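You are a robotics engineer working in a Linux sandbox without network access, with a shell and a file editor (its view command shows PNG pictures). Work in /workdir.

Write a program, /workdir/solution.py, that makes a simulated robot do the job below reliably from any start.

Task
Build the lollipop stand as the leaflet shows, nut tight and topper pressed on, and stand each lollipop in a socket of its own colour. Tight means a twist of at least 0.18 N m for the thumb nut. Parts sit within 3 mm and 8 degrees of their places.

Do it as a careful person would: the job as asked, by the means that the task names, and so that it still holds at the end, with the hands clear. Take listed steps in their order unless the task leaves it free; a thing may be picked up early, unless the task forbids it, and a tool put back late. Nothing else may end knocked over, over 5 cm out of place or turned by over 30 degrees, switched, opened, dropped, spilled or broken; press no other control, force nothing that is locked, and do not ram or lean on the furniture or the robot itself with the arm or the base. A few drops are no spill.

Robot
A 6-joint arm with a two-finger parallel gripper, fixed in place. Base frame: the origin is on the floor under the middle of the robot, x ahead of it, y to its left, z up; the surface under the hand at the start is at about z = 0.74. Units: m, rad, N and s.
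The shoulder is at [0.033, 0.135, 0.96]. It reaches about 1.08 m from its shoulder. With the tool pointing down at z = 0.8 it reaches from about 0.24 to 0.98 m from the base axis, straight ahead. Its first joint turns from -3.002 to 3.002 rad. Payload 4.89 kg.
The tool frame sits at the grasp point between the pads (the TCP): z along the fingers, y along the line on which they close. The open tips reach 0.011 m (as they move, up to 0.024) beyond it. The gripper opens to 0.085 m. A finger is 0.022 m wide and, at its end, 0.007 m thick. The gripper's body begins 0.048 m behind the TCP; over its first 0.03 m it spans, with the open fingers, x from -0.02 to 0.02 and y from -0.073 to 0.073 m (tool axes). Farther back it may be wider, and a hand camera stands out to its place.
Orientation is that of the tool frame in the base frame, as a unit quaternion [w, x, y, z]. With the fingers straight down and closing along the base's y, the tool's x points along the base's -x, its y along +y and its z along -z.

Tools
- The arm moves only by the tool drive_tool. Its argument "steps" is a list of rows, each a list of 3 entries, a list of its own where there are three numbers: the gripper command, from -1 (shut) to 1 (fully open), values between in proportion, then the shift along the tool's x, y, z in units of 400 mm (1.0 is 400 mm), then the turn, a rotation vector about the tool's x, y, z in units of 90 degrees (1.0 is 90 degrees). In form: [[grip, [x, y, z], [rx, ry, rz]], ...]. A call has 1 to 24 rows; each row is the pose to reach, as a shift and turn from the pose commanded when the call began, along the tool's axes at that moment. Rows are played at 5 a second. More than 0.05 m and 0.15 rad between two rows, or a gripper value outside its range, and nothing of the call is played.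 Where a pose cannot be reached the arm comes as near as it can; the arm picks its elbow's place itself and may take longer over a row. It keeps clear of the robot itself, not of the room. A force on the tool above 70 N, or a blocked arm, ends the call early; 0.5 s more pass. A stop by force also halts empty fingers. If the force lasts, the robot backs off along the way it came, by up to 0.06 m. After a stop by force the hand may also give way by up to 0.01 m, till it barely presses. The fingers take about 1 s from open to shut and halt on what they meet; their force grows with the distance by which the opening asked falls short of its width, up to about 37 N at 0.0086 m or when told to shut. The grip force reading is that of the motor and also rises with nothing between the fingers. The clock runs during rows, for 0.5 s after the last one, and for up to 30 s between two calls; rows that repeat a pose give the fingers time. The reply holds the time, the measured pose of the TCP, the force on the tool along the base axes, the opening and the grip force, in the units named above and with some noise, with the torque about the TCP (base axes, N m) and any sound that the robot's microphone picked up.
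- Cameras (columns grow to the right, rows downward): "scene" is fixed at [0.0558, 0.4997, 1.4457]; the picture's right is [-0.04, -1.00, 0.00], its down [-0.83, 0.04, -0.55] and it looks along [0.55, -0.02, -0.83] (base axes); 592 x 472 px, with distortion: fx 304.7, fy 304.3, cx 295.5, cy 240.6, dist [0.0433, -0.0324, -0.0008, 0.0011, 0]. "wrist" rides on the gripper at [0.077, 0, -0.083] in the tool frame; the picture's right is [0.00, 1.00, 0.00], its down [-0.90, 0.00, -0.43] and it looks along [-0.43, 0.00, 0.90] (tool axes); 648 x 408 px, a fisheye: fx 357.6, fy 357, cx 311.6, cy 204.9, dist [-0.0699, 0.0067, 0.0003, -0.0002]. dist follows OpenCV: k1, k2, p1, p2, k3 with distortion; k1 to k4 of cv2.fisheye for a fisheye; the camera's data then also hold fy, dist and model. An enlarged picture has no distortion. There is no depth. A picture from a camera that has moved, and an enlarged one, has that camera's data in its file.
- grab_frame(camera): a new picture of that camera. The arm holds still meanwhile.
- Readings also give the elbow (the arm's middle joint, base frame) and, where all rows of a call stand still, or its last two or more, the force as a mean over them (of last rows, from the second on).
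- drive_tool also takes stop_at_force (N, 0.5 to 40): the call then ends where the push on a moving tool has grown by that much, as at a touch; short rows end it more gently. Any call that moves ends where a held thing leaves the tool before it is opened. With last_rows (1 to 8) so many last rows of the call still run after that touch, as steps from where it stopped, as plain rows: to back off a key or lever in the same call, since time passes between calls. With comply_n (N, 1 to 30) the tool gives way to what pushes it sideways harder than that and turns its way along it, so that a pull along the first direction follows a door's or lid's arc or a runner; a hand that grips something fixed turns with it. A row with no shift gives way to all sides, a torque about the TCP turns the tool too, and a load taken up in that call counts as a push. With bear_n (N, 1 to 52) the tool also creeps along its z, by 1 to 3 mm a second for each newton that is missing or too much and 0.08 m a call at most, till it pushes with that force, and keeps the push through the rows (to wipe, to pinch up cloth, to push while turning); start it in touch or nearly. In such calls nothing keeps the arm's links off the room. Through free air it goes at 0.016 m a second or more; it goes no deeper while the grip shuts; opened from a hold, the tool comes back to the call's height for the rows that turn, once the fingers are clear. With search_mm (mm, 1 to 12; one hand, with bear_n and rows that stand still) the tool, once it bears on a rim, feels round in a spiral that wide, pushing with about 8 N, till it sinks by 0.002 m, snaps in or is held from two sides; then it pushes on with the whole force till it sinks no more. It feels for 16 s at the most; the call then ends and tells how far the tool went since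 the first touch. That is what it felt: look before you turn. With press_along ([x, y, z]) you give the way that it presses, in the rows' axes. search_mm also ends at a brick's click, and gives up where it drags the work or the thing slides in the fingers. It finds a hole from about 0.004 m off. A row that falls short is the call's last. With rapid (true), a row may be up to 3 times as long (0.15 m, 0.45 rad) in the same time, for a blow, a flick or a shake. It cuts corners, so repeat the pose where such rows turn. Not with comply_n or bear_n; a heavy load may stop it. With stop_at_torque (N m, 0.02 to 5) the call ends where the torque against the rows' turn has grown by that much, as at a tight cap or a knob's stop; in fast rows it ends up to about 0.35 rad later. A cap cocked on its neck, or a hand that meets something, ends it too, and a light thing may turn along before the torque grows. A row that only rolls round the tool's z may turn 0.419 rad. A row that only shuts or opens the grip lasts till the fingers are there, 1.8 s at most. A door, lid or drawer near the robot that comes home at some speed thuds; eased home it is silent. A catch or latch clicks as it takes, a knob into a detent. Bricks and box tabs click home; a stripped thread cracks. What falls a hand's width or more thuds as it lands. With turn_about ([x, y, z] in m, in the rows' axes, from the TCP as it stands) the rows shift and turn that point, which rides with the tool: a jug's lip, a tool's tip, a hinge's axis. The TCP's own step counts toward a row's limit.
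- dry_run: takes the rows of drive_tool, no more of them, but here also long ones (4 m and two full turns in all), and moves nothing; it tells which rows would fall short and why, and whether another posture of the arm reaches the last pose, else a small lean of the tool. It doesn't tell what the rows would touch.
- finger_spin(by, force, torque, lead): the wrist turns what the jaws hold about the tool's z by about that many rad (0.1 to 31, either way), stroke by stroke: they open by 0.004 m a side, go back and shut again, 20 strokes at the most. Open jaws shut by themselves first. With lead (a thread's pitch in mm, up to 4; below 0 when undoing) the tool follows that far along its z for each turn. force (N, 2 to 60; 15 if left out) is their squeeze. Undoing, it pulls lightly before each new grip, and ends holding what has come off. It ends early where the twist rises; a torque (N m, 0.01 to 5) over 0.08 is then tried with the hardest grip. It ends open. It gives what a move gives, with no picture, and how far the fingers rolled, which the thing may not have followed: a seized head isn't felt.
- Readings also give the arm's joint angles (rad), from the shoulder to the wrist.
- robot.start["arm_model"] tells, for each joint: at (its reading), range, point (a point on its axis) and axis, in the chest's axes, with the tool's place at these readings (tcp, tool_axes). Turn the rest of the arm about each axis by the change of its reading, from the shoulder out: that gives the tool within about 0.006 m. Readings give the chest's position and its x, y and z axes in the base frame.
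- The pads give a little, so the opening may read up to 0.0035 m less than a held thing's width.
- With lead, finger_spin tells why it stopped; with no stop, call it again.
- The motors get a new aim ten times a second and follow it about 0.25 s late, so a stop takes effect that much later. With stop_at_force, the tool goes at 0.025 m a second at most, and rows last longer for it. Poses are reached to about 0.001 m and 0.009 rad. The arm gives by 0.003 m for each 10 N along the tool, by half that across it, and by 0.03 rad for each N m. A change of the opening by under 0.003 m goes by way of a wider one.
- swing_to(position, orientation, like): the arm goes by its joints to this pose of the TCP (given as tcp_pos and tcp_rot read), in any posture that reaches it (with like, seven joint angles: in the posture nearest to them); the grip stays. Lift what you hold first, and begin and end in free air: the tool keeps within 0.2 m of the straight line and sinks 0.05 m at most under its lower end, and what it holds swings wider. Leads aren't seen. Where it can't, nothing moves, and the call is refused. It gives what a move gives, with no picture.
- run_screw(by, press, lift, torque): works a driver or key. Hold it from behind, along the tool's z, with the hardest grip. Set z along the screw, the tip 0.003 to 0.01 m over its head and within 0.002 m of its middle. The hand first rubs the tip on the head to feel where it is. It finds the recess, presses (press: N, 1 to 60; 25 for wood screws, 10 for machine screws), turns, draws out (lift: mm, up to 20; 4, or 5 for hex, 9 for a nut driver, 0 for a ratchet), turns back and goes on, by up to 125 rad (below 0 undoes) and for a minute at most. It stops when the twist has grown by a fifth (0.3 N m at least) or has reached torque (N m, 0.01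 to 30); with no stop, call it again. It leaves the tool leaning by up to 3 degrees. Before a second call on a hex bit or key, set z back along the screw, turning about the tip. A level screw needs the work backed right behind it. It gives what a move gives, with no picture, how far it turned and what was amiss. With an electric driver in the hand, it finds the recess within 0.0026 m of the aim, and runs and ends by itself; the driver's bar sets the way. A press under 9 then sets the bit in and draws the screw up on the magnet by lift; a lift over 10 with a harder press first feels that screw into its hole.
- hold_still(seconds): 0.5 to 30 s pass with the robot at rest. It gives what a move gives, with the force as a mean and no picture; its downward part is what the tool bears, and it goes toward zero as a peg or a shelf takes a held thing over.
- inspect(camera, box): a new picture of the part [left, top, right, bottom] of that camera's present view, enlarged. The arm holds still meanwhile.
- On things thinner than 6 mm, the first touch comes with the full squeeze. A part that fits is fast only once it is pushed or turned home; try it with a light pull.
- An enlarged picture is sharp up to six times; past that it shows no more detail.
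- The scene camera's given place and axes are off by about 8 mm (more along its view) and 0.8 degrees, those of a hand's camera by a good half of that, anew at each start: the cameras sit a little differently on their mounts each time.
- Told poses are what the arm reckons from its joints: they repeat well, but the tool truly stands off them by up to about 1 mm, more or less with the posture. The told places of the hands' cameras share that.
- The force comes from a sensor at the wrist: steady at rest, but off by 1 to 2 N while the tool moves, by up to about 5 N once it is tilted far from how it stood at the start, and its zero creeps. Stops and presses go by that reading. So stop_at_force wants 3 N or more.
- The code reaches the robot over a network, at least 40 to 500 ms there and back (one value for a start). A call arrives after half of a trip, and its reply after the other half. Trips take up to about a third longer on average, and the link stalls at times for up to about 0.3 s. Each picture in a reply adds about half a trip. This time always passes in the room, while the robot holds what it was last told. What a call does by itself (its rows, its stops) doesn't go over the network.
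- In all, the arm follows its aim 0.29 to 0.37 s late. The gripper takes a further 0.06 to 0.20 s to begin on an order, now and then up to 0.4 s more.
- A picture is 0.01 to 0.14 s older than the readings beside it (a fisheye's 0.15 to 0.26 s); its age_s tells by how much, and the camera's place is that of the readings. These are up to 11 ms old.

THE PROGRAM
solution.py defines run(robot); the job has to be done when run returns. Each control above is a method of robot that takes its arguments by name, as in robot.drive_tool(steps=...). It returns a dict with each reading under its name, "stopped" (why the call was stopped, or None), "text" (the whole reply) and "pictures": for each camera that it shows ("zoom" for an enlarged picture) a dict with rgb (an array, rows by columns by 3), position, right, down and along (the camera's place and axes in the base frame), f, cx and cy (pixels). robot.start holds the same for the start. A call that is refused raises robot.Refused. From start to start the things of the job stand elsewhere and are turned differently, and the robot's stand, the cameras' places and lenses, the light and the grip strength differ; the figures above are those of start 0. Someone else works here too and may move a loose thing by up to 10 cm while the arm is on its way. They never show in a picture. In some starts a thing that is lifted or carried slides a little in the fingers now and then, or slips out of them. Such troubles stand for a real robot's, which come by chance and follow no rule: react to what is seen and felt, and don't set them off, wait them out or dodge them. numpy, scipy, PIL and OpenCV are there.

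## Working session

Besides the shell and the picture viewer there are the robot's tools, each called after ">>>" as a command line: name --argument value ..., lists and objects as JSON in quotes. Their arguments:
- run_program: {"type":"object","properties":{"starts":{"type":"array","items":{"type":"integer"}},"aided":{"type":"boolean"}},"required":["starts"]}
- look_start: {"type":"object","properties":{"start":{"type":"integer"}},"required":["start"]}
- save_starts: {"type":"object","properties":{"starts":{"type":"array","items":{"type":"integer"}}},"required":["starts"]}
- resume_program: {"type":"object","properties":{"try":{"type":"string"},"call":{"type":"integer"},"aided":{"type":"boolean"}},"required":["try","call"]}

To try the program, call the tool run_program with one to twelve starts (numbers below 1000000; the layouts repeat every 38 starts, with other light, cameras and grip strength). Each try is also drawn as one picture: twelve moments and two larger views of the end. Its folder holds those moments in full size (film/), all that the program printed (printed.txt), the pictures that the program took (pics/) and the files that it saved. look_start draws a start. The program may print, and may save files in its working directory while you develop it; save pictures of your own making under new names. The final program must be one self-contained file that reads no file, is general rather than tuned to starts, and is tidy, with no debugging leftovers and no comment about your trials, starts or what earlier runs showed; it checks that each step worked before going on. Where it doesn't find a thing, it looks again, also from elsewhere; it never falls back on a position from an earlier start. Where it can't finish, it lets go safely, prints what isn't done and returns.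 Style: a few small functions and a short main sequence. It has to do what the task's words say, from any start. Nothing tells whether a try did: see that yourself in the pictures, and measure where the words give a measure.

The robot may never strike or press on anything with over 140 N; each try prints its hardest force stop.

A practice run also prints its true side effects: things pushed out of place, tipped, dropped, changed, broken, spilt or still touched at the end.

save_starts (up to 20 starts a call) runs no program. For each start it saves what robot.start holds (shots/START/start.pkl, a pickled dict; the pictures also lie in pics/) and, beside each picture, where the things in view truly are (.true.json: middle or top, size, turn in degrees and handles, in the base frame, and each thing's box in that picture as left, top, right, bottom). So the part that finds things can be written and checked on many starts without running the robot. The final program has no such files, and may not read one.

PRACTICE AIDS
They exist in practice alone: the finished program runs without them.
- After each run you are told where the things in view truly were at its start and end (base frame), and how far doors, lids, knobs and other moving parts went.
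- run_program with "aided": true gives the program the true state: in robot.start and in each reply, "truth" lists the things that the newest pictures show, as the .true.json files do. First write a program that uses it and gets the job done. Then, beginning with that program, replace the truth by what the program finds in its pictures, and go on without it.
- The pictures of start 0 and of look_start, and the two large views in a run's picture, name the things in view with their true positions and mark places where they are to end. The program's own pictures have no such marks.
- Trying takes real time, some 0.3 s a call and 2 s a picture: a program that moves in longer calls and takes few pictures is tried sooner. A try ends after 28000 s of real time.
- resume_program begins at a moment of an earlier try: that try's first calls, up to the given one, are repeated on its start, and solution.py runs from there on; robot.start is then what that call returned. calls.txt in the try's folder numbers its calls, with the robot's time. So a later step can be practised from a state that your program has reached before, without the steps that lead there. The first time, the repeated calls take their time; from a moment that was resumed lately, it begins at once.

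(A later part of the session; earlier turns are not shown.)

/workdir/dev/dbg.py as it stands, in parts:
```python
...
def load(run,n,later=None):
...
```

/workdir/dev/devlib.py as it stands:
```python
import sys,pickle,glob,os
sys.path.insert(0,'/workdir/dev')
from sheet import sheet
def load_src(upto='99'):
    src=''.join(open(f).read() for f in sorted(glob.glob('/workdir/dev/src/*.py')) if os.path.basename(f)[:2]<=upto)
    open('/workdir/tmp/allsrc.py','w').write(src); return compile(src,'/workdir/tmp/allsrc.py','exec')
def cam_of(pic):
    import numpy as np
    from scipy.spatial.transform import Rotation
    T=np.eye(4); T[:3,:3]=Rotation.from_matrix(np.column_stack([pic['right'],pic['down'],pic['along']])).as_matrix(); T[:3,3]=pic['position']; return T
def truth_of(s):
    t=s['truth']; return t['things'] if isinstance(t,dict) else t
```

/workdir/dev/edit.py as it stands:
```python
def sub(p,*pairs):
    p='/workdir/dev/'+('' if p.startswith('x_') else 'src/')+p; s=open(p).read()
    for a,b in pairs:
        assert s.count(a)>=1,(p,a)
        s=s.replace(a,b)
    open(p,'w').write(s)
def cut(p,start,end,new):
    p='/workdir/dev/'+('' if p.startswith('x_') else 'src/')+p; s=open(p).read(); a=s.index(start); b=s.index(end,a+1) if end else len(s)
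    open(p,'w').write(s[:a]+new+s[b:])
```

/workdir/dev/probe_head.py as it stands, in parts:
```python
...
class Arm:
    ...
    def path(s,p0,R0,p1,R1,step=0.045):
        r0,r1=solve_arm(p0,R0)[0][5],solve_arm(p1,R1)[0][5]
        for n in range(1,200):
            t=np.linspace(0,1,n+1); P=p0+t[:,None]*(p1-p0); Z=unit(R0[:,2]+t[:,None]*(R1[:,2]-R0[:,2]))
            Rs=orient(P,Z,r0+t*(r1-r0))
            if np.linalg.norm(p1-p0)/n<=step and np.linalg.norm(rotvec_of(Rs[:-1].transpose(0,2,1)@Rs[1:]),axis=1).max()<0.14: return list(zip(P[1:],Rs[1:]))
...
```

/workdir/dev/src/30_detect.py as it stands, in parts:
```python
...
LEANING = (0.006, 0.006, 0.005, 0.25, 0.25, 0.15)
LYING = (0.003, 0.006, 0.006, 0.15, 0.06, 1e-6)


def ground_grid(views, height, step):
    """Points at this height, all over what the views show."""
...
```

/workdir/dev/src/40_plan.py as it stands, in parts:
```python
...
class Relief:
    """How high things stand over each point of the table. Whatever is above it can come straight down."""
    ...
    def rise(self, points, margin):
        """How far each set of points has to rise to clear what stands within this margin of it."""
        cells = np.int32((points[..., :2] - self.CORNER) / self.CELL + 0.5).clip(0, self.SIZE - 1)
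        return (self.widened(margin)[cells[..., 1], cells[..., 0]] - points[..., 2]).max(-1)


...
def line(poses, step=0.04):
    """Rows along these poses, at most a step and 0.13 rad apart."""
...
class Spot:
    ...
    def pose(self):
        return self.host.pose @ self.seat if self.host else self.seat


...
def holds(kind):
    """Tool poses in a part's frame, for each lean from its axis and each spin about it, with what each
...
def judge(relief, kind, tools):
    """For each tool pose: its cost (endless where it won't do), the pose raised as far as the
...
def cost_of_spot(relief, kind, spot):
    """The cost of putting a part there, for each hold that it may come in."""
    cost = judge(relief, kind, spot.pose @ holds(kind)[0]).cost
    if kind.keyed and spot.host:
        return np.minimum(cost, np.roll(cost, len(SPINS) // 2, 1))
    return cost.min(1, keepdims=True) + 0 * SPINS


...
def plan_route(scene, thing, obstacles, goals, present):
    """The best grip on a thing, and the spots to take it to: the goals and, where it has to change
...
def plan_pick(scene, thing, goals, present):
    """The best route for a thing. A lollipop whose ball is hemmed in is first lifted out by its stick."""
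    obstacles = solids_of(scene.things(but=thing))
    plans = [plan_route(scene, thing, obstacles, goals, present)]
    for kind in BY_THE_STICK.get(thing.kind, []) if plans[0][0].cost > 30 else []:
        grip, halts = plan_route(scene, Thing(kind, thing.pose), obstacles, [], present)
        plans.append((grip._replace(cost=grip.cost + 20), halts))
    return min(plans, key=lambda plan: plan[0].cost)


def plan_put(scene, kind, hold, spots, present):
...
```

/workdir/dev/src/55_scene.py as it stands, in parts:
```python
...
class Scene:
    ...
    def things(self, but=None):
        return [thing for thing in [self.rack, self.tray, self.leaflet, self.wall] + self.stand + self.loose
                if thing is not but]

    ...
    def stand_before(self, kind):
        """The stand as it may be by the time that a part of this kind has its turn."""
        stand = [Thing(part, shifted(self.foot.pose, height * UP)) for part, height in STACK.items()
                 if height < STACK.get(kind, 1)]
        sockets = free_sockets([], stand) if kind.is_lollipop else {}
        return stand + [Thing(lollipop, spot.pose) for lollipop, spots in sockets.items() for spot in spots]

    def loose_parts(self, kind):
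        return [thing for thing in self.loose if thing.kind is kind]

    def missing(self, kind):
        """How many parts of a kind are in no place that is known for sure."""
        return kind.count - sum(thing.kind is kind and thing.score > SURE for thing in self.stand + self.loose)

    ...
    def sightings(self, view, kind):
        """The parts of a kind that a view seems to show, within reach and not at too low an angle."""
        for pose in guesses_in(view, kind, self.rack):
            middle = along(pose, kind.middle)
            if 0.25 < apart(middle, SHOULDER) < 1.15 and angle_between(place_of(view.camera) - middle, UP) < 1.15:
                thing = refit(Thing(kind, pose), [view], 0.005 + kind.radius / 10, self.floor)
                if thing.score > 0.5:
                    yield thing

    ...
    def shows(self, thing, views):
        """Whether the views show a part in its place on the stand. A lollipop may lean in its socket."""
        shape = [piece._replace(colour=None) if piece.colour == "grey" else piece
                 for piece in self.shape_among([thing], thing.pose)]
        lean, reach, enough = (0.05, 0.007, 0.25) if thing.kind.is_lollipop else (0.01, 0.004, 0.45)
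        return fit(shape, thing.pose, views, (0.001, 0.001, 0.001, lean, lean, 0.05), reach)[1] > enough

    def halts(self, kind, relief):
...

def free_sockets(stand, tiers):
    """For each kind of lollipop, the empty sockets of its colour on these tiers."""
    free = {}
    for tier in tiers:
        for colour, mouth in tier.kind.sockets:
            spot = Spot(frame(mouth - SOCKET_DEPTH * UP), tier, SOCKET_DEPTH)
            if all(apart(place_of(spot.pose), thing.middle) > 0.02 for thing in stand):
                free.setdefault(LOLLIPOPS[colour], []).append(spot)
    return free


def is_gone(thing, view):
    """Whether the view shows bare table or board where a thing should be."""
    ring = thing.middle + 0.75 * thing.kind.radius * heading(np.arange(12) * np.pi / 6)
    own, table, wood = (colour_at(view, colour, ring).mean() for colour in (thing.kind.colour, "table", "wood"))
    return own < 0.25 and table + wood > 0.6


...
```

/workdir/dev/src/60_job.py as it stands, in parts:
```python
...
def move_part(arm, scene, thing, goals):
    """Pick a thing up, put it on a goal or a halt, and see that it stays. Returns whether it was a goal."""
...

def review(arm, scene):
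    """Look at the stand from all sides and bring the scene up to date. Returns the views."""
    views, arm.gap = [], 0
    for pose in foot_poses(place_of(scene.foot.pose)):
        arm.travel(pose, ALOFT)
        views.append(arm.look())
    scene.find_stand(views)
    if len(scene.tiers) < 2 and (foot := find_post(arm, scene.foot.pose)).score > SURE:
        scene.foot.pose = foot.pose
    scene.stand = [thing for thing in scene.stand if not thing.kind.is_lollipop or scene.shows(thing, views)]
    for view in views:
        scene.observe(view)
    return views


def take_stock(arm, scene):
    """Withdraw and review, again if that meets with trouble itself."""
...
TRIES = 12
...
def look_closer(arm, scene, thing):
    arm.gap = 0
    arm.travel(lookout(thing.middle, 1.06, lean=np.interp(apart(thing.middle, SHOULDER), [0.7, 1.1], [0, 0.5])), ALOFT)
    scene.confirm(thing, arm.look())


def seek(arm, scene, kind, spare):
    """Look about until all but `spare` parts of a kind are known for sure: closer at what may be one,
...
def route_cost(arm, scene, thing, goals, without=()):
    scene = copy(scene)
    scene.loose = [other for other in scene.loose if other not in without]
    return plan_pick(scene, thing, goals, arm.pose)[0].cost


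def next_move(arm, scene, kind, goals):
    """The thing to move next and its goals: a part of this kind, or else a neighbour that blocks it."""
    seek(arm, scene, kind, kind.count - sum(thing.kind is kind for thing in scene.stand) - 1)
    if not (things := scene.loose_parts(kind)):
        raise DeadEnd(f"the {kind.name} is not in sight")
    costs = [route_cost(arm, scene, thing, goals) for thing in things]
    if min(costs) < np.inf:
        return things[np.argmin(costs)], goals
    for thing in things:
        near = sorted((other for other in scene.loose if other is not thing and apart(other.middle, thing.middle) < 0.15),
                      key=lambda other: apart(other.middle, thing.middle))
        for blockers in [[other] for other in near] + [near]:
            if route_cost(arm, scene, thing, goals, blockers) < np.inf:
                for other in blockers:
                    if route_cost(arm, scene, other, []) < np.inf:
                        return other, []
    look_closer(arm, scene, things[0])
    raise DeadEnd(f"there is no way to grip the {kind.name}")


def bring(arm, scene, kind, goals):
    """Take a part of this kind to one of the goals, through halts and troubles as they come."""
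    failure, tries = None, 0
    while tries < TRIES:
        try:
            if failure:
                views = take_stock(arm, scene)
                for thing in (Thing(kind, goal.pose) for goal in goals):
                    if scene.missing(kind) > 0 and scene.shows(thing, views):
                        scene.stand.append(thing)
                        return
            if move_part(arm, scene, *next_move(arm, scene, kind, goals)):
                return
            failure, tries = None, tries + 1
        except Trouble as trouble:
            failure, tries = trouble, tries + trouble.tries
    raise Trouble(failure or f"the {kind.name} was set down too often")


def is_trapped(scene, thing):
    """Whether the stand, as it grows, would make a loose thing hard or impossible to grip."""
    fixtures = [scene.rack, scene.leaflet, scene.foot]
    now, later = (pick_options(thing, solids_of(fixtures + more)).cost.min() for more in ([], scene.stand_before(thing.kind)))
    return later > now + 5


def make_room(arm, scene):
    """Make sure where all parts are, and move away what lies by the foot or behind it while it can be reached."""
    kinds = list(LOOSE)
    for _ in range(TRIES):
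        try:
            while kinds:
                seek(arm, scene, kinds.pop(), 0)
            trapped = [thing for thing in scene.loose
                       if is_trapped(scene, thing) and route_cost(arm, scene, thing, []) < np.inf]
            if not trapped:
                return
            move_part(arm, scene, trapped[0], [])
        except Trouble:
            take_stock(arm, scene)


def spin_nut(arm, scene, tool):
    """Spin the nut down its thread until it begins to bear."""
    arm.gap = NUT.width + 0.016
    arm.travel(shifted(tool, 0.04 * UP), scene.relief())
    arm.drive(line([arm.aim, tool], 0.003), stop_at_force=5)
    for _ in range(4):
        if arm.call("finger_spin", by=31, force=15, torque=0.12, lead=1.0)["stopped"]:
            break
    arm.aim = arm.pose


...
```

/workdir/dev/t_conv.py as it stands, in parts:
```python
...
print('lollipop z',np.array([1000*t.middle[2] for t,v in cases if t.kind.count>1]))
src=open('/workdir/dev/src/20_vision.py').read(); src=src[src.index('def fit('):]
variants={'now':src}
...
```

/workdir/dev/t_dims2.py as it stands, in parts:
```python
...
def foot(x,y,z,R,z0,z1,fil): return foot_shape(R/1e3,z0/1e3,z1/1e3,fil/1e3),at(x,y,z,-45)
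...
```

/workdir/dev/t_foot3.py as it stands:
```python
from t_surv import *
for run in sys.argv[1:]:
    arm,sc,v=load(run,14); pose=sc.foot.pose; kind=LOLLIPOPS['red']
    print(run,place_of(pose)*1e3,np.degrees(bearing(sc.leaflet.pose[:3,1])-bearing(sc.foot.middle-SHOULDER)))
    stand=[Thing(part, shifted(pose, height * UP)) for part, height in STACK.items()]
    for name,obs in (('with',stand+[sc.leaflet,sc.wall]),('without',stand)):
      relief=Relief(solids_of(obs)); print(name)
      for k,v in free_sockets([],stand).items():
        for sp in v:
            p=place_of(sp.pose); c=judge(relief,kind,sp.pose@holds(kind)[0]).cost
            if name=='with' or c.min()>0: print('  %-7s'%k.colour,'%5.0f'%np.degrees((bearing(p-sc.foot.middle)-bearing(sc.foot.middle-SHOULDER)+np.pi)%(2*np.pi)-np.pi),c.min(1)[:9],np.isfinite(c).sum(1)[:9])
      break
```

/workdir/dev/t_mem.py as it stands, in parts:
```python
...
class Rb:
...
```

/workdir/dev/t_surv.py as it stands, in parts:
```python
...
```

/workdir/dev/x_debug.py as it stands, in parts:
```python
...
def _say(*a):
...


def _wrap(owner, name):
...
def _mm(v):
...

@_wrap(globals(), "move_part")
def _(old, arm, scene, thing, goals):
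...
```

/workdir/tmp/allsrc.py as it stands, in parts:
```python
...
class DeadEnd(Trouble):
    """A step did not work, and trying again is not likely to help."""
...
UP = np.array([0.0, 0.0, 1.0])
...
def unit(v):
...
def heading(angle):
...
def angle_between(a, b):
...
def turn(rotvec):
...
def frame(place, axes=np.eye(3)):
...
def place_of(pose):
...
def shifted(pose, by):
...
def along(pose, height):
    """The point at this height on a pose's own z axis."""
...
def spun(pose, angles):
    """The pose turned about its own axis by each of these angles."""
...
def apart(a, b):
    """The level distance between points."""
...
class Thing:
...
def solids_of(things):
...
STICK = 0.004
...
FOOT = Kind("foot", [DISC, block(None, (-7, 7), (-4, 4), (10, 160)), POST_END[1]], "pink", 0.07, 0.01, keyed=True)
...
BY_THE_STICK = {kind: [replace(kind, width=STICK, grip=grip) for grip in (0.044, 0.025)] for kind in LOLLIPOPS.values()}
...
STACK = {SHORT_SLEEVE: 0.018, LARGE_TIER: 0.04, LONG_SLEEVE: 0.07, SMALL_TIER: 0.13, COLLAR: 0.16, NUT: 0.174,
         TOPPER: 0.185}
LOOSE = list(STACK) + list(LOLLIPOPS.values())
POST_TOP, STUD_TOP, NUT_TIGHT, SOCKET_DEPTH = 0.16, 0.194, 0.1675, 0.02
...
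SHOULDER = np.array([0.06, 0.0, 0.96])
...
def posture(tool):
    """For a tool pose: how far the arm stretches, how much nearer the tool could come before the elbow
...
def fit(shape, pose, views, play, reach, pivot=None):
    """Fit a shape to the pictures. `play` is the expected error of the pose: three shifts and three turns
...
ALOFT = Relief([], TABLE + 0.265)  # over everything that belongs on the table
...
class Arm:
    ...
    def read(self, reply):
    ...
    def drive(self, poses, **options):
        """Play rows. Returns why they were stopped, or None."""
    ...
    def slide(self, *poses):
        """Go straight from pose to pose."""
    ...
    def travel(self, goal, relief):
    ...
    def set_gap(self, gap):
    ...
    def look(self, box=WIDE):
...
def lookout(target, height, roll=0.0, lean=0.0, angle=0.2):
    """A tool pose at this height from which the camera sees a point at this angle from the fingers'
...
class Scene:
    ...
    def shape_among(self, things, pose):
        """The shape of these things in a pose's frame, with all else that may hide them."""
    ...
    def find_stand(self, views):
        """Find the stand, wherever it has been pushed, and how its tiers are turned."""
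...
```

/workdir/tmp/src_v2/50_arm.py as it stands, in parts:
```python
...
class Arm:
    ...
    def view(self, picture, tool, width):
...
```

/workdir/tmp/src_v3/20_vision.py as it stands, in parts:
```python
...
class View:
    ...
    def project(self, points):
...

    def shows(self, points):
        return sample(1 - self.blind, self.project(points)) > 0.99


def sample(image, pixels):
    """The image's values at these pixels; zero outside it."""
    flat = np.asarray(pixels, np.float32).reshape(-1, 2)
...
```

```bash
cd /workdir/dev; cp -r src ../tmp/src_v4; python3 - <<'E'
from edit import *
sub('40_plan.py',
('''    """The best route for a thing. A lollipop whose ball is hemmed in is first lifted out by its stick."""
    obstacles = solids_of(scene.things(but=thing))
    plans = [plan_route(scene, thing, obstacles, goals, present)]
    for kind in BY_THE_STICK.get(thing.kind, []) if plans[0][0].cost > 30 else []:
        grip, halts = plan_route(scene, Thing(kind, thing.pose), obstacles, [], present)
        plans.append((grip._replace(cost=grip.cost + 20), halts))
    return min(plans, key=lambda plan: plan[0].cost)
''','''    """The best route for a thing. A lollipop whose ball is hemmed in is first lifted out by its stick."""
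    obstacles = solids_of(scene.things(but=thing))
    plans = [plan_route(scene, thing, obstacles, goals, present)]
    for kind in BY_THE_STICK.get(thing.kind, []) if plans[0][0].cost > 30 else []:
        onward = min([cost_of_spot(Relief(obstacles), thing.kind, goal).min() for goal in goals], default=0)
        grip, halts = plan_route(scene, Thing(kind, thing.pose), obstacles, [], present)
        plans.append((grip._replace(cost=grip.cost + 20 + onward), halts))
    return min(plans, key=lambda plan: plan[0].cost)
'''))
sub('55_scene.py',
('''        stand = [Thing(part, shifted(self.foot.pose, height * UP)) for part, height in STACK.items()
                 if height < STACK.get(kind, 1)]
''','''        stand = [thing for thing in stacked_on(self.foot.pose) if STACK[thing.kind] < STACK.get(kind, 1)]
'''),
('''def free_sockets(stand, tiers):''','''def stacked_on(foot):
    return [Thing(kind, shifted(foot, height * UP)) for kind, height in STACK.items()]


def free_sockets(stand, tiers):'''),
('''            if 0.25 < apart(middle, SHOULDER) < 1.15 and angle_between(place_of(view.camera) - middle, UP) < 1.15:''',
 '''            if 0.25 < apart(middle, SHOULDER) < 1.15 and view.looks_down_on(middle):'''),
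('''    return own < 0.25 and table + wood > 0.6''','''    return own < 0.25 and table + wood > 0.6 and view.looks_down_on(thing.middle)'''))
sub('20_vision.py',
('''    def shows(self, points):
        return sample(1 - self.blind, self.project(points)) > 0.99
''','''    def shows(self, points):
        return sample(1 - self.blind, self.project(points)) > 0.99

    def looks_down_on(self, point):
        return angle_between(place_of(self.camera) - point, UP) < 1.15
'''))
cut('60_job.py','def next_move(','def bring(','''def first_move(arm, scene, things, goals):
    """The easiest of these things with its goals, or else a neighbour that blocks one. None if there is neither."""
    costs = [route_cost(arm, scene, thing, goals) for thing in things]
    if min(costs, default=np.inf) < np.inf:
        return things[np.argmin(costs)], goals
    for thing in things:
        others = sorted(scene.loose, key=lambda other: apart(other.middle, thing.middle))[1:]
        near = [other for other in others if apart(other.middle, thing.middle) < 0.3]
        if route_cost(arm, scene, thing, goals, near) < np.inf:
            alone = [other for other in near if route_cost(arm, scene, thing, goals, [other]) < np.inf]
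            for other in alone + near:
                if route_cost(arm, scene, other, []) < np.inf:
                    return other, []
    return None


def next_move(arm, scene, kind, goals):
    """The thing to move next, and its goals, to get a part of this kind to one of these."""
    seek(arm, scene, kind, kind.count - sum(thing.kind is kind for thing in scene.stand) - 1)
    if not (things := scene.loose_parts(kind)):
        raise DeadEnd(f"the {kind.name} is not in sight")
    if not (move := first_move(arm, scene, things, goals)):
        look_closer(arm, scene, things[0])
        raise DeadEnd(f"there is no way to bring the {kind.name} to its place")
    return move


''')
cut('60_job.py','def make_room(','def spin_nut(','''def hardest_socket(scene, foot):
    """What the lower tier's least accessible socket would cost, with some play, if the foot had this pose."""
    stand = stacked_on(foot)
    relief, costs = Relief(solids_of(stand + [scene.leaflet, scene.wall])), []
    for kind, spots in free_sockets([], stand[:2]).items():
        tools = np.array([spot.pose for spot in spots])[:, None, None] @ holds(kind)[0][2:7]
        costs += [np.sort(cost, None)[4] for cost in judge(relief, kind, tools).cost]
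    return max(costs)


def in_the_way(things, site):
    """Those things that the foot would meet at this pose."""
    return [thing for thing in things if Relief(solids_of([thing])).rise(along(site, 0.004)[None], 0.085) > 0]


def better_site(scene):
    """A pose close by for the foot, if the leaflet or the arm's reach bars a socket where it is."""
    if hardest_socket(scene, scene.foot.pose) < 5:
        return None
    shifts = np.concatenate([distance * heading(np.arange(12) * np.pi / 6) for distance in (0.025, 0.045, 0.08)])
    sites = [site for site in shifted(scene.foot.pose, shifts) if not in_the_way([scene.rack, scene.tray], site)]
    costs = [hardest_socket(scene, site) + 4 * (apart(place_of(site), scene.foot.middle) > 0.05)
             + 2 * len(in_the_way(scene.loose, site)) for site in sites]
    return sites[np.argmin(costs)] if min(costs, default=np.inf) < np.inf else None


def move_foot(arm, scene, site):
    """Take the foot by its flat post, just clear of the table, to this pose."""
    tools = spun(scene.foot.pose @ frame((POST_TOP - 0.008) * UP, turn([np.pi, 0, 0])), [0, np.pi])
    tool, arm.gap = tools[abs(posture(tools).roll).argmin()], 0.04
    goal = site @ inv(scene.foot.pose) @ tool
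    arm.travel(shifted(tool, 0.07 * UP), scene.relief())
    if not arm.drive(line([arm.aim, tool], 0.004), stop_at_force=5):
        arm.set_gap(0)
        if arm.width > STICK:
            arm.drive(line([arm.aim, shifted(tool, 0.006 * UP), shifted(goal, 0.006 * UP), goal], 0.003))
            for thing in scene.stand:
                thing.pose = goal @ inv(tool) @ thing.pose
        arm.set_gap(0.04)
    arm.slide(shifted(arm.aim, 0.04 * UP))
    take_stock(arm, scene)


def make_room(arm, scene):
    """Make sure where all parts are. While it can still be done, shift the foot if a socket would be out
    of reach, and move away what lies by it or behind it."""
    kinds = list(LOOSE)
    for _ in range(TRIES):
        try:
            while kinds:
                seek(arm, scene, kinds.pop(), 0)
            site = better_site(scene)
            awkward = [] if site is None else in_the_way(scene.loose, site)
            if site is not None and not awkward:
                move_foot(arm, scene, site)
            elif move := first_move(arm, scene, awkward + [thing for thing in scene.loose if is_trapped(scene, thing)], []):
                move_part(arm, scene, *move)
            else:
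                return
        except Trouble:
            take_stock(arm, scene)


''')
E
cat > t_foot2.py <<'E'
from t_surv import *
import time
runs={}
for d in sorted(glob.glob('/workdir/runs/0[123][0-9]_*')):
    if os.path.exists(d+'/shots/014.pkl') and int(os.path.basename(d)[:3])>=15 and int(os.path.basename(d)[:3]) not in (24,28,29): runs[int(d.split('start')[1])]=os.path.basename(d)
for s,run in runs.items():
    arm,sc,v=load(run,14)
    if sc is None: continue
    home=sc.foot.pose; out=[]; t=time.time()
    for sh in [np.zeros(3)]+[0.09*heading(a) for a in np.arange(6)*np.pi/3]:
        sc.foot.pose=shifted(home,sh)
        if sh.any() and Relief(solids_of([sc.rack,sc.tray,sc.leaflet])).rise(along(sc.foot.pose,.004)[None],0.072)>0: continue
        h=hardest_socket(sc,sc.foot.pose); site=better_site(sc)
        out.append('%.1f'%h+('' if h<5 else '>NONE' if site is None else '>%.0fmm:%.1f/%d'%(1e3*apart(place_of(site),sc.foot.middle),hardest_socket(sc,site),len(in_the_way(sc.loose,site)))))
    print(s,'r %.2f'%apart(place_of(home),SHOULDER),' '.join(out),'%.0fs'%(time.time()-t),flush=True)
E
python3 t_foot2.py
```

```text
0 r 0.69 1.2 inf>80mm:1.2/1 inf>45mm:2.2/1 1.8 1.2 1.2 11s
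1 r 0.56 1.2 1.5 1.1 1.1 1.2 1.2 1.2 2s
2 r 0.49 1.2 1.1 1.1 2.4 2.0 1s
35 r 0.51 inf>80mm:2.6/0 inf>25mm:2.0/0 2.6 inf>45mm:2.4/1 inf>45mm:2.0/0 2.0 27s
5 r 0.64 1.2 inf>45mm:1.2/0 1.6 1.5 1.2 7s
29 r 0.70 inf>45mm:2.2/1 inf>NONE inf>NONE inf>45mm:1.6/1 1.2 23s
6 r 0.57 inf>25mm:2.5/0 3.1 inf>45mm:3.1/0 2.5 inf>25mm:2.5/0 inf>25mm:2.3/0 1.5 27s
10 r 0.59 inf>45mm:1.6/0 inf>45mm:1.6/2 inf>45mm:1.2/0 inf>45mm:1.3/1 inf>25mm:1.6/0 inf>45mm:2.6/0 2.9 38s
7 r 0.50 1.5 inf>45mm:2.6/0 1.2 1.1 inf>45mm:1.4/0 inf>80mm:1.5/0 inf>45mm:2.0/1 21s
8 r 0.63 1.2 2.3 2.2 1.5 1.2 2s
13 r 0.50 2.6 1.5 1.5 inf>45mm:2.0/0 inf>80mm:1.9/0 12s
14 r 0.71 inf>45mm:2.1/0 inf>NONE inf>NONE inf>NONE inf>80mm:2.1/0 1.2 inf>45mm:1.2/1 37s
17 r 0.57 2.0 inf>45mm:2.0/0 inf>45mm:1.2/1 1.2 1.5 2.0 12s
21 r 0.68 inf>45mm:1.5/1 inf>45mm:1.2/0 1.5 inf>45mm:1.2/1 17s
12 r 0.68 2.2 inf>80mm:1.2/0 1.6 1.1 1.2 6s
16 r 0.44 inf>45mm:2.6/0 inf>80mm:2.6/1 2.6 1.5 inf>80mm:1.4/0 inf>NONE inf>45mm:2.5/0 25s
18 r 0.47 1.5 1.2 2.0 inf>80mm:1.5/0 inf>45mm:2.2/0 12s
3 r 0.72 1.7 inf>80mm:1.9/0 inf>80mm:1.8/0 inf>45mm:1.5/1 1.2 1.2 inf>45mm:2.1/1 19s
33 r 0.69 2.9 inf>80mm:2.7/0 inf>80mm:1.6/0 1.5 1.2 3.7 10s
4 r 0.67 inf>45mm:1.2/0 inf>NONE inf>80mm:1.7/0 2.2 1.5 16s
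9 r 0.70 inf>45mm:1.2/1 inf>NONE inf>NONE inf>NONE inf>45mm:1.5/0 2.5 2.7 29s
```

```bash
cd /workdir/dev; python3 - <<'E'
import pickle,glob
d=pickle.load(open('/workdir/shots/0/start.pkl','rb'))
m=d['arm_model']
print(m if not isinstance(m,dict) else {k:(v if k!='joints' else [(j['at'],j['range']) for j in v]) for k,v in m.items()})
print({k:v for k,v in d.items() if 'allow' in k})
E
python3 t_foot3.py 025_start35 023_start6 030_start10 030_start9 | grep -v -E 'purple|orange|with'
```

```text
{'at': [0.20071, -0.29548, 0.0, 1.96175, 1.66766, 1.57149, 0.20019], 'range': [[-2.96706, 2.96706], [-1.65806, 1.95477], [0.0, 0.0], [0.03491, 2.86234], [-1.15192, 4.76475], [-2.96706, 2.96706], [-3.05433, 3.05433]], 'point': [[0.06, 0.0, 0.0], [0.0325, 0.1352, 0.0], [0.0325, 0.1352, 0.0], [-0.0627, -0.0178, 0.4066], [0.3197, 0.06, 0.3692], [0.2944, 0.1844, 0.3692], [0.3925, 0.2043, 0.2694]], 'axis': [[0.0, 0.0, 1.0], [-0.1993, 0.9799, 0.0], [0.0, 0.0, 0.0], [-0.1993, 0.9799, 0.0], [0.1993, -0.9799, 0.0], [-0.9799, -0.1993, -0.0016], [0.0017, -0.0004, -1.0]], 'slides': [False, False, False, False, False, False, False], 'tcp': [0.3928, 0.2043, 0.1274], 'tool_axes': [[-1.0, -0.0005, -0.0017], [-0.0005, 1.0, -0.0004], [0.0017, -0.0004, -1.0]]}
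{}
025_start35 [446.1 339.2 739.9] 4.094775247792913
  red       105 [inf inf 0.2 0.4 0.7 1.8 2.4 inf inf] [0 0 3 3 3 3 3 0 0]
  red       -75 [inf inf 0.3 0.5 0.8 1.9 2.5 inf inf] [0 0 3 3 3 3 3 0 0]
  yellow    165 [inf inf 0.1 0.2 1.3 2.3 3.7 inf inf] [0 0 3 3 3 3 1 0 0]
  yellow    -15 [inf inf 1.1 1.2 inf inf inf inf inf] [0 0 2 1 0 0 0 0 0]
  green    -135 [inf inf 0.2 0.4 1.4 1.8 2.4 inf inf] [0 0 3 3 3 3 3 0 0]
  green      45 [inf inf 0.3 0.5 1.5 1.9 2.5 inf inf] [0 0 3 3 3 3 3 0 0]
023_start6 [379.4 466.9 740.7] -10.79772771779051
  red       111 [inf inf 0.2 0.4 1.4 1.8 2.4 inf inf] [0 0 3 3 3 3 3 0 0]
  red       -69 [inf inf 0.3 0.5 0.8 1.3 1.8 inf inf] [0 0 3 3 3 3 3 0 0]
  yellow    171 [inf inf 0.1 0.3 1.3 1.7 2.3 inf inf] [0 0 3 3 3 3 3 0 0]
  yellow     -9 [inf inf 0.4 1.2 1.6 2.  inf inf inf] [0 0 1 1 1 1 0 0 0]
  green    -129 [inf inf 0.2 0.4 0.7 1.8 2.4 inf inf] [0 0 3 3 3 3 3 0 0]
  green      51 [inf inf 0.3 0.5 0.8 1.9 2.5 inf inf] [0 0 3 3 3 3 3 0 0]
030_start10 [415.  473.4 741.6] -10.824786404592675
  red       -13 [inf inf 0.4 1.2 inf inf inf inf inf] [0 0 2 2 0 0 0 0 0]
  red       167 [inf inf 0.1 0.2 0.6 1.7 2.3 inf inf] [0 0 3 3 3 3 3 0 0]
  yellow     47 [inf inf 0.3 0.5 0.8 1.9 2.5 inf inf] [0 0 3 3 3 3 3 0 0]
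  yellow   -133 [inf inf 0.2 0.4 1.4 1.8 2.4 inf inf] [0 0 3 3 3 3 3 0 0]
  green     107 [inf inf 0.2 0.4 1.4 1.8 2.4 inf inf] [0 0 3 3 3 3 3 0 0]
  green     -73 [inf inf 0.3 0.5 1.5 1.9 2.5 inf inf] [0 0 3 3 3 3 3 0 0]
030_start9 [481.8 553.4 741.7] -11.116527278494155
  red        -3 [inf inf 1.  1.7 inf inf inf inf inf] [0 0 1 2 0 0 0 0 0]
  red       177 [inf inf 0.1 0.3 0.6 1.7 2.3 inf inf] [0 0 3 3 3 3 3 0 0]
  yellow     57 [inf inf 0.3 0.5 1.5 1.9 2.6 inf inf] [0 0 3 3 3 3 2 0 0]
  yellow   -123 [inf inf 0.2 0.4 1.4 1.8 2.4 inf inf] [0 0 4 3 3 3 3 0 0]
  green     117 [inf inf 0.2 0.4 1.4 1.8 2.3 inf inf] [0 0 3 3 3 3 3 0 0]
  green     -63 [inf inf 0.3 0.5 0.8 1.9 5.5 inf inf] [0 0 3 3 2 1 1 0 0]
```

```bash
cd /workdir/dev; python3 - <<'E'
from edit import *
cut('60_job.py','def hardest_socket(','def in_the_way(','''def hardest_socket(scene, foot):
    """What the lower tier's least accessible socket would cost if the foot had this pose. It is the better,
    the more leans of the hand can serve it."""
    stand = stacked_on(foot)
    relief, costs = Relief(solids_of(stand + [scene.leaflet, scene.wall])), []
    for kind, spots in free_sockets([], stand[:2]).items():
        tools = np.array([spot.pose for spot in spots])[:, None, None] @ holds(kind)[0][3:6]
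        costs += [cost.min() + 2 * np.isinf(cost).sum() for cost in judge(relief, kind, tools).cost.min(2)]
    return max(costs)


''')
sub('60_job.py',('scene.foot.pose) < 5:','scene.foot.pose) < np.inf:'),('(0.025, 0.045, 0.08)','(0.045, 0.08, 0.12)'),
("hardest_socket(scene, site) + 4 * (apart(place_of(site), scene.foot.middle) > 0.05)","hardest_socket(scene, site) + 100 * apart(place_of(site), scene.foot.middle)"))
E
sed -i "s/if h<5 else/if h<1e9 else/" t_foot2.py; python3 t_foot2.py
```

```text
0 r 0.69 2.6 inf>80mm:2.6/1 inf>80mm:2.7/0 5.4 0.5 0.5 7s
1 r 0.56 0.5 0.5 0.5 0.5 0.5 0.8 0.5 1s
2 r 0.49 0.5 0.5 0.5 5.6 5.9 1s
35 r 0.51 5.2 1.2 1.2 inf>45mm:1.2/0 5.8 2.3 6s
5 r 0.64 0.5 inf>45mm:4.6/0 2.5 0.5 0.5 5s
29 r 0.70 5.2 inf>80mm:5.7/0 inf>45mm:5.4/1 3.2 0.5 9s
6 r 0.57 1.2 1.2 3.2 1.2 3.2 7.5 0.5 1s
10 r 0.59 5.2 3.2 5.3 1.2 1.2 3.2 1.2 1s
7 r 0.50 0.5 1.2 0.5 0.5 7.8 inf>80mm:0.8/0 inf>45mm:1.2/1 8s
8 r 0.63 0.5 5.8 2.5 0.5 0.5 1s
13 r 0.50 1.2 0.5 0.5 4.5 inf>80mm:1.2/0 4s
14 r 0.71 5.7 inf>80mm:6.6/0 inf>120mm:4.7/0 inf>45mm:6.4/0 3.2 0.5 4.6 13s
17 r 0.57 1.2 3.2 5.2 0.5 0.5 1.2 1s
21 r 0.68 inf>45mm:2.5/1 inf>45mm:4.5/0 2.5 1.2 9s
12 r 0.68 2.5 inf>80mm:2.6/0 5.2 0.5 0.5 5s
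16 r 0.44 inf>45mm:1.2/0 5.2 1.2 0.7 inf>80mm:1.1/0 inf>120mm:2.3/0 inf>45mm:4.6/0 17s
18 r 0.47 2.4 0.5 1.2 inf>45mm:7.0/0 inf>45mm:5.9/0 9s
3 r 0.72 5.3 inf>80mm:5.6/0 inf>80mm:5.6/0 inf>80mm:2.5/0 2.5 0.5 4.8 12s
33 r 0.69 2.7 inf>45mm:6.4/0 inf>45mm:6.0/0 5.0 0.5 1.2 8s
4 r 0.67 4.6 inf>45mm:6.5/0 5.3 1.2 0.5 4s
9 r 0.70 5.7 inf>45mm:5.9/0 inf>80mm:6.2/0 inf>45mm:5.7/0 3.2 1.2 2.5 13s
```

```bash
cd /workdir/dev; sed -i 's/+ 100 \* apart(place_of(site)/+ 50 * apart(place_of(site)/' src/60_job.py; grep -n 'shows' ../runs/030_start3/log.txt | tail -22 | cut -c1-90; python3 dbg.py 030_start3 137 138 139 140 141
```

```text
93:[ 285  713.8]   #58 shows topper True [0.88]
103:[ 301  748.9]   #63 shows yellow lollipop True [0.86]
113:[ 316  781.9]   #68 shows green lollipop True [0.89]
132:[ 347  847.2]   #77 shows red lollipop True [0.71]
151:[ 379  910.2]   #86 shows yellow lollipop True [0.93]
171:[ 410  974.8]   #95 shows green lollipop True [0.8]
189:[ 444 1044.3]   #104 shows red lollipop True [0.65]
199:[ 460 1080.0]   #109 shows purple lollipop True [0.78]
210:[ 476 1113.8]   #114 shows orange lollipop True [0.78]
228:[ 508 1177.8]   #123 shows purple lollipop True [0.88]
256:[ 555 1270.9]   #136 shows orange lollipop True [0.74]
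259:[ 567 1297.1]   #141 shows green lollipop False [0.2]
260:[ 567 1297.1]   #141 shows purple lollipop True [0.56]
266:[ 624 1407.2]   #168 shows purple lollipop True [0.69]
267:[ 624 1407.2]   #168 shows purple lollipop True [0.56]
268:[ 624 1407.2]   #168 shows green lollipop False [0.24]
271:[ 679 1511.8]   #194 shows purple lollipop True [0.69]
272:[ 679 1511.8]   #194 shows purple lollipop True [0.54]
273:[ 679 1511.8]   #194 shows green lollipop False [0.25]
280:[ 737 1622.2]   #221 shows purple lollipop True [0.55]
282:[ 749 1652.2]   #226 shows purple lollipop True [0.62]
283:[ 749 1652.2]   #226 shows purple lollipop True [0.6]
```

View /workdir/tmp/a.png

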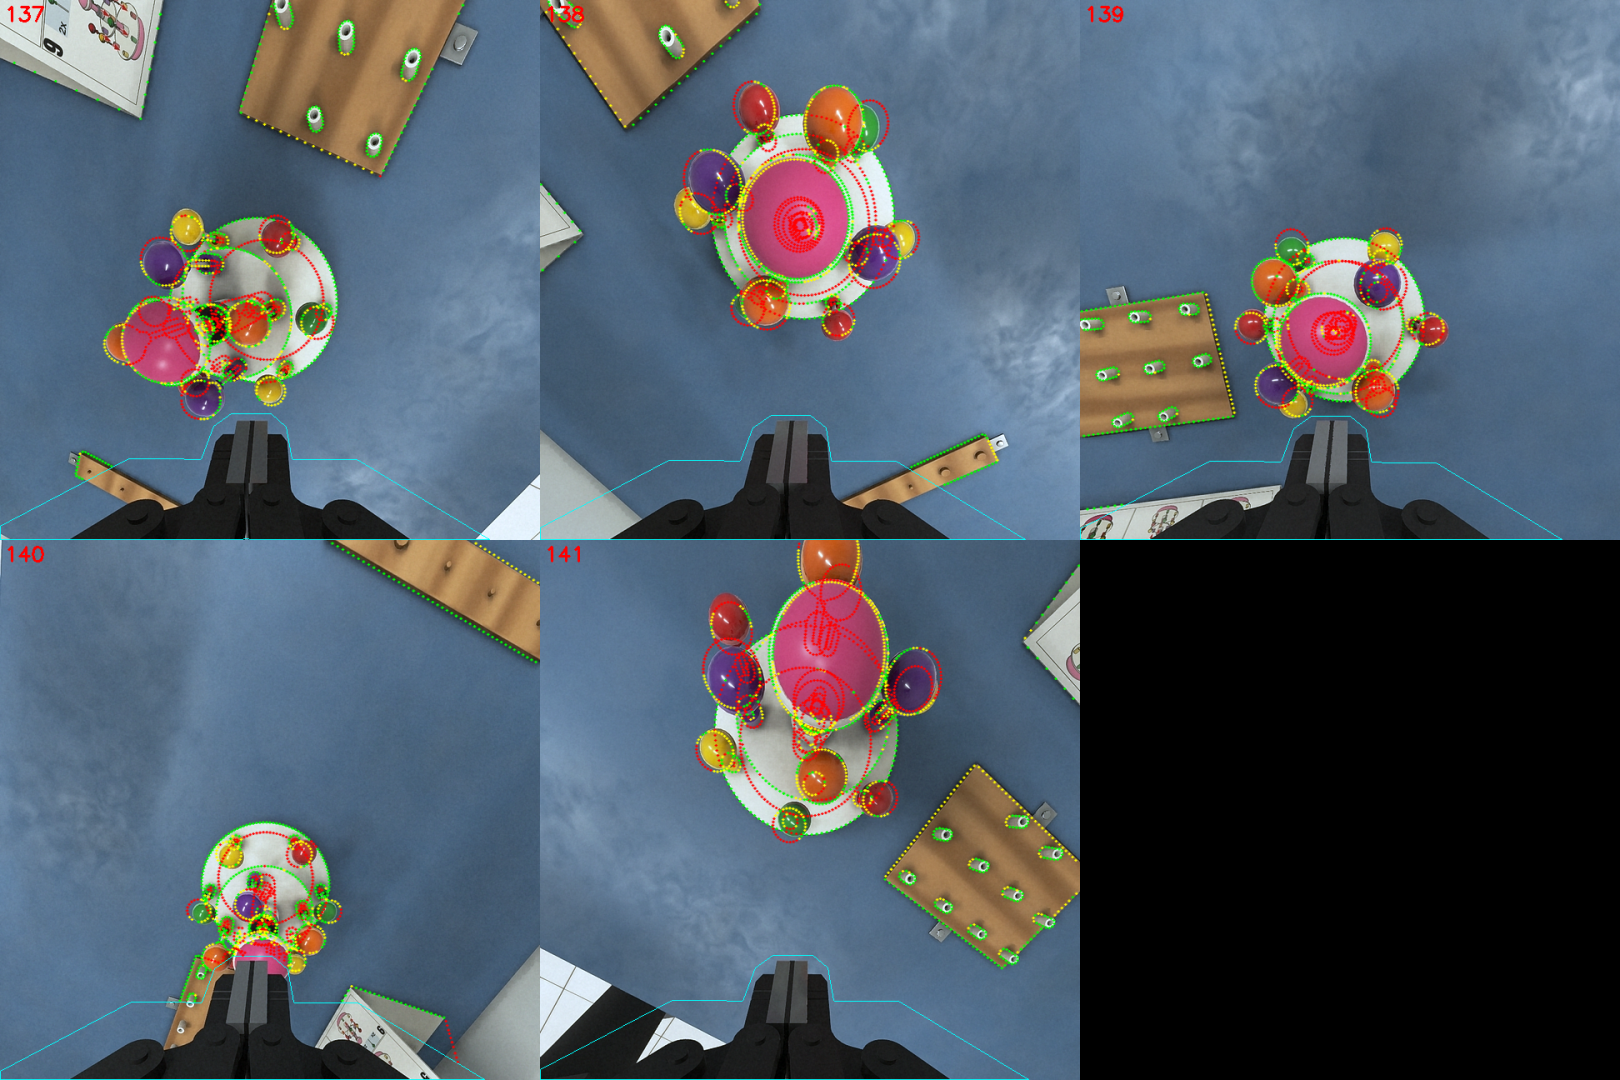

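```bash
cd /workdir/dev; cat > t_shows3.py <<'E'
from t_surv import *
import re
rows=[]
for d in sorted(glob.glob('/workdir/runs/030_*')+glob.glob('/workdir/runs/027_*')):
    run=os.path.basename(d); ns=[int(x) for x in re.findall(r'#(\d+) find_stand',open(d+'/log.txt').read())]
    for n in ns[:5]:
        try: _,sc,_=load(run,n+1)
        except Exception: _,sc,_=load(run,n)
        _,sc0,_=load(run,n)
        if len(sc.tiers)<2: continue
        views=[load(run,k)[2] for k in range(n-4,n+1)]
        sc=sc0; sc.find_stand(views)
        things=[(t,1) for t in sc.stand if t.kind.is_lollipop]+[(Thing(k,s.pose),0) for k,v in free_sockets(sc.stand,sc.tiers).items() for s in v]
        for t,y in things:
            shape=[p._replace(colour=None) if p.colour=='grey' else p for p in sc.shape_among([t],t.pose)]
            f=lambda vs: fit(shape,t.pose,vs,(0.001,0.001,0.001,.05,.05,0.05),0.007)[1]
            out=[]
            for v in views:
                off=(place_of(v.camera)-t.middle)[:2]@unit((t.middle-sc.foot.middle)[:2])
                out.append((f([v]),off))
            rows.append((run,n,t.kind.colour,y,f(views),out))
pickle.dump(rows,open('/workdir/tmp/shows3.pkl','wb'))
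for y in (0,1):
    R=[r for r in rows if r[3]==y]; j=np.array([r[4] for r in R]); m=np.array([max(o[0] for o in r[5]) for r in R])
    ab=np.array([o[0] for r in R for o in r[5] if o[1]>-0.01])
    print(y,len(R),'joint',np.sort(j)[[0,1,2,3,len(j)//2,-4,-3,-2,-1]].round(2).tolist(),'max',np.sort(m)[[0,1,2,3,len(j)//2,-4,-3,-2,-1]].round(2).tolist(),'outside views',np.percentile(ab,[0,1,5,50,95,99,100]).round(2).tolist())
for r in sorted([r for r in rows if r[3]==0],key=lambda r:-max(o[0] for o in r[5]))[:6]: print(r[:5],np.array(r[5])[:,0].round(2).tolist())
for r in sorted([r for r in rows if r[3]==1],key=lambda r:max(o[0] for o in r[5]))[:6]: print(r[:5],np.array(r[5])[:,0].round(2).tolist())
E
time python3 t_shows3.py
```

```text
0 324 joint [0.0, 0.01, 0.01, 0.01, 0.05, 0.11, 0.24, 0.25, 0.25] max [0.0, 0.0, 0.0, 0.0, 0.11, 0.2, 0.56, 0.56, 0.68] outside views [0.0, 0.0, 0.0, 0.06, 0.12, 0.16, 0.18]
1 196 joint [0.22, 0.29, 0.37, 0.39, 0.75, 0.91, 0.93, 0.94, 0.94] max [0.58, 0.6, 0.6, 0.64, 0.9, 1.0, 1.0, 1.0, 1.0] outside views [0.07, 0.18, 0.44, 0.82, 1.0, 1.0, 1.0]
('030_start3', 194, 'green', 0, 0.25) [0.0, 0.12, 0.0, 0.68, 0.0]
('030_start3', 168, 'green', 0, 0.23655913978494625) [0.0, 0.08, 0.0, 0.56, 0.0]
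('030_start3', 221, 'green', 0, 0.24731182795698925) [0.0, 0.08, 0.0, 0.56, 0.0]
('030_start16', 43, 'green', 0, 0.07194244604316546) [0.0, 0.1, 0.2, 0.16, 0.17]
('027_start4', 89, 'purple', 0, 0.045662100456621) [0.19, 0.08, 0.09, 0.0, 0.03]
('027_start4', 95, 'purple', 0, 0.045871559633027525) [0.19, 0.04, 0.09, 0.0, 0.01]
('030_start14', 193, 'purple', 1, 0.4708994708994709) [0.58, 0.51, 0.58, 0.0, 0.52]
('030_start3', 141, 'green', 1, 0.2222222222222222) [0.0, 0.08, 0.0, 0.6, 0.0]
('030_start4', 134, 'green', 1, 0.3707865168539326) [0.6, 0.24, 0.0, 0.2, 0.19]
('027_start3', 169, 'purple', 1, 0.5497382198952879) [0.64, 0.58, 0.58, 0.0, 0.52]
('027_start7', 121, 'purple', 1, 0.48947368421052634) [0.52, 0.54, 0.41, 0.0, 0.65]
('030_start16', 123, 'purple', 1, 0.5495049504950495) [0.59, 0.67, 0.45, 0.64, 0.52]
real	7m17.547s
user	7m2.024s
sys	0m1.345s
```

```bash
cd /workdir/dev; grep -h -B1 'left .*lollipop at goal' ../runs/0{27,30}_*/log.txt | grep shows | sed 's/.*\[\(0[.0-9]*\|1.0\)\]$/\1/' | sort -n | head -8 | tr '\n' ' '; python3 - <<'E'
from edit import *
sub('55_scene.py',
('''        lean, reach, enough = (0.05, 0.007, 0.25) if thing.kind.is_lollipop else (0.01, 0.004, 0.45)
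        return fit(shape, thing.pose, views, (0.001, 0.001, 0.001, lean, lean, 0.05), reach)[1] > enough
''','''        if thing.kind.is_lollipop:
            return any(fit(shape, thing.pose, [view], IN_SOCKET, 0.007)[1] > 0.33 for view in views)
        return fit(shape, thing.pose, views, ON_POST, 0.004)[1] > 0.45
'''))
sub('30_detect.py',('''LYING = (0.003, 0.006, 0.006, 0.15, 0.06, 1e-6)
''','''LYING = (0.003, 0.006, 0.006, 0.15, 0.06, 1e-6)
ON_POST = (0.001, 0.001, 0.001, 0.01, 0.01, 0.05)
IN_SOCKET = (0.001, 0.001, 0.001, 0.05, 0.05, 0.05)
'''))
sub('60_job.py',
('''def review(arm, scene):''','''def is_in_place(arm, scene, thing, views):
    """Whether a part is seen on the stand. A lollipop that these views may hide is also looked for from above."""
    seen = scene.shows(thing, views)
    if not seen and thing.kind.is_lollipop:
        arm.travel(lookout(thing.middle + (thing.middle - scene.foot.middle) * [0.5, 0.5, 0], 1.06, angle=0), ALOFT)
        seen = scene.shows(thing, [arm.look()])
    return seen


def review(arm, scene):'''),
('''    scene.stand = [thing for thing in scene.stand if not thing.kind.is_lollipop or scene.shows(thing, views)]''',
'''    scene.stand = [thing for thing in scene.stand if not thing.in_socket or is_in_place(arm, scene, thing, views)]'''),
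('''                    if scene.missing(kind) > 0 and scene.shows(thing, views):''','''                    if scene.missing(kind) > 0 and is_in_place(arm, scene, thing, views):'''))
sub('x_debug.py',('''@_wrap(globals(), "move_part")''','''@_wrap(globals(), "move_foot")
def _(old, arm, scene, site):
    _say("?? MOVE FOOT by", _mm(place_of(site) - place_of(scene.foot.pose)))
    old(arm, scene, site)
    _say("?? foot off site by", _mm(place_of(scene.foot.pose) - place_of(site)))


@_wrap(globals(), "move_part")'''))
E
./build.sh dev/x_debug.py
```

```text
0.57 0.59 0.59 0.59 0.6 0.6 0.61 0.61 2056 solution.py
```

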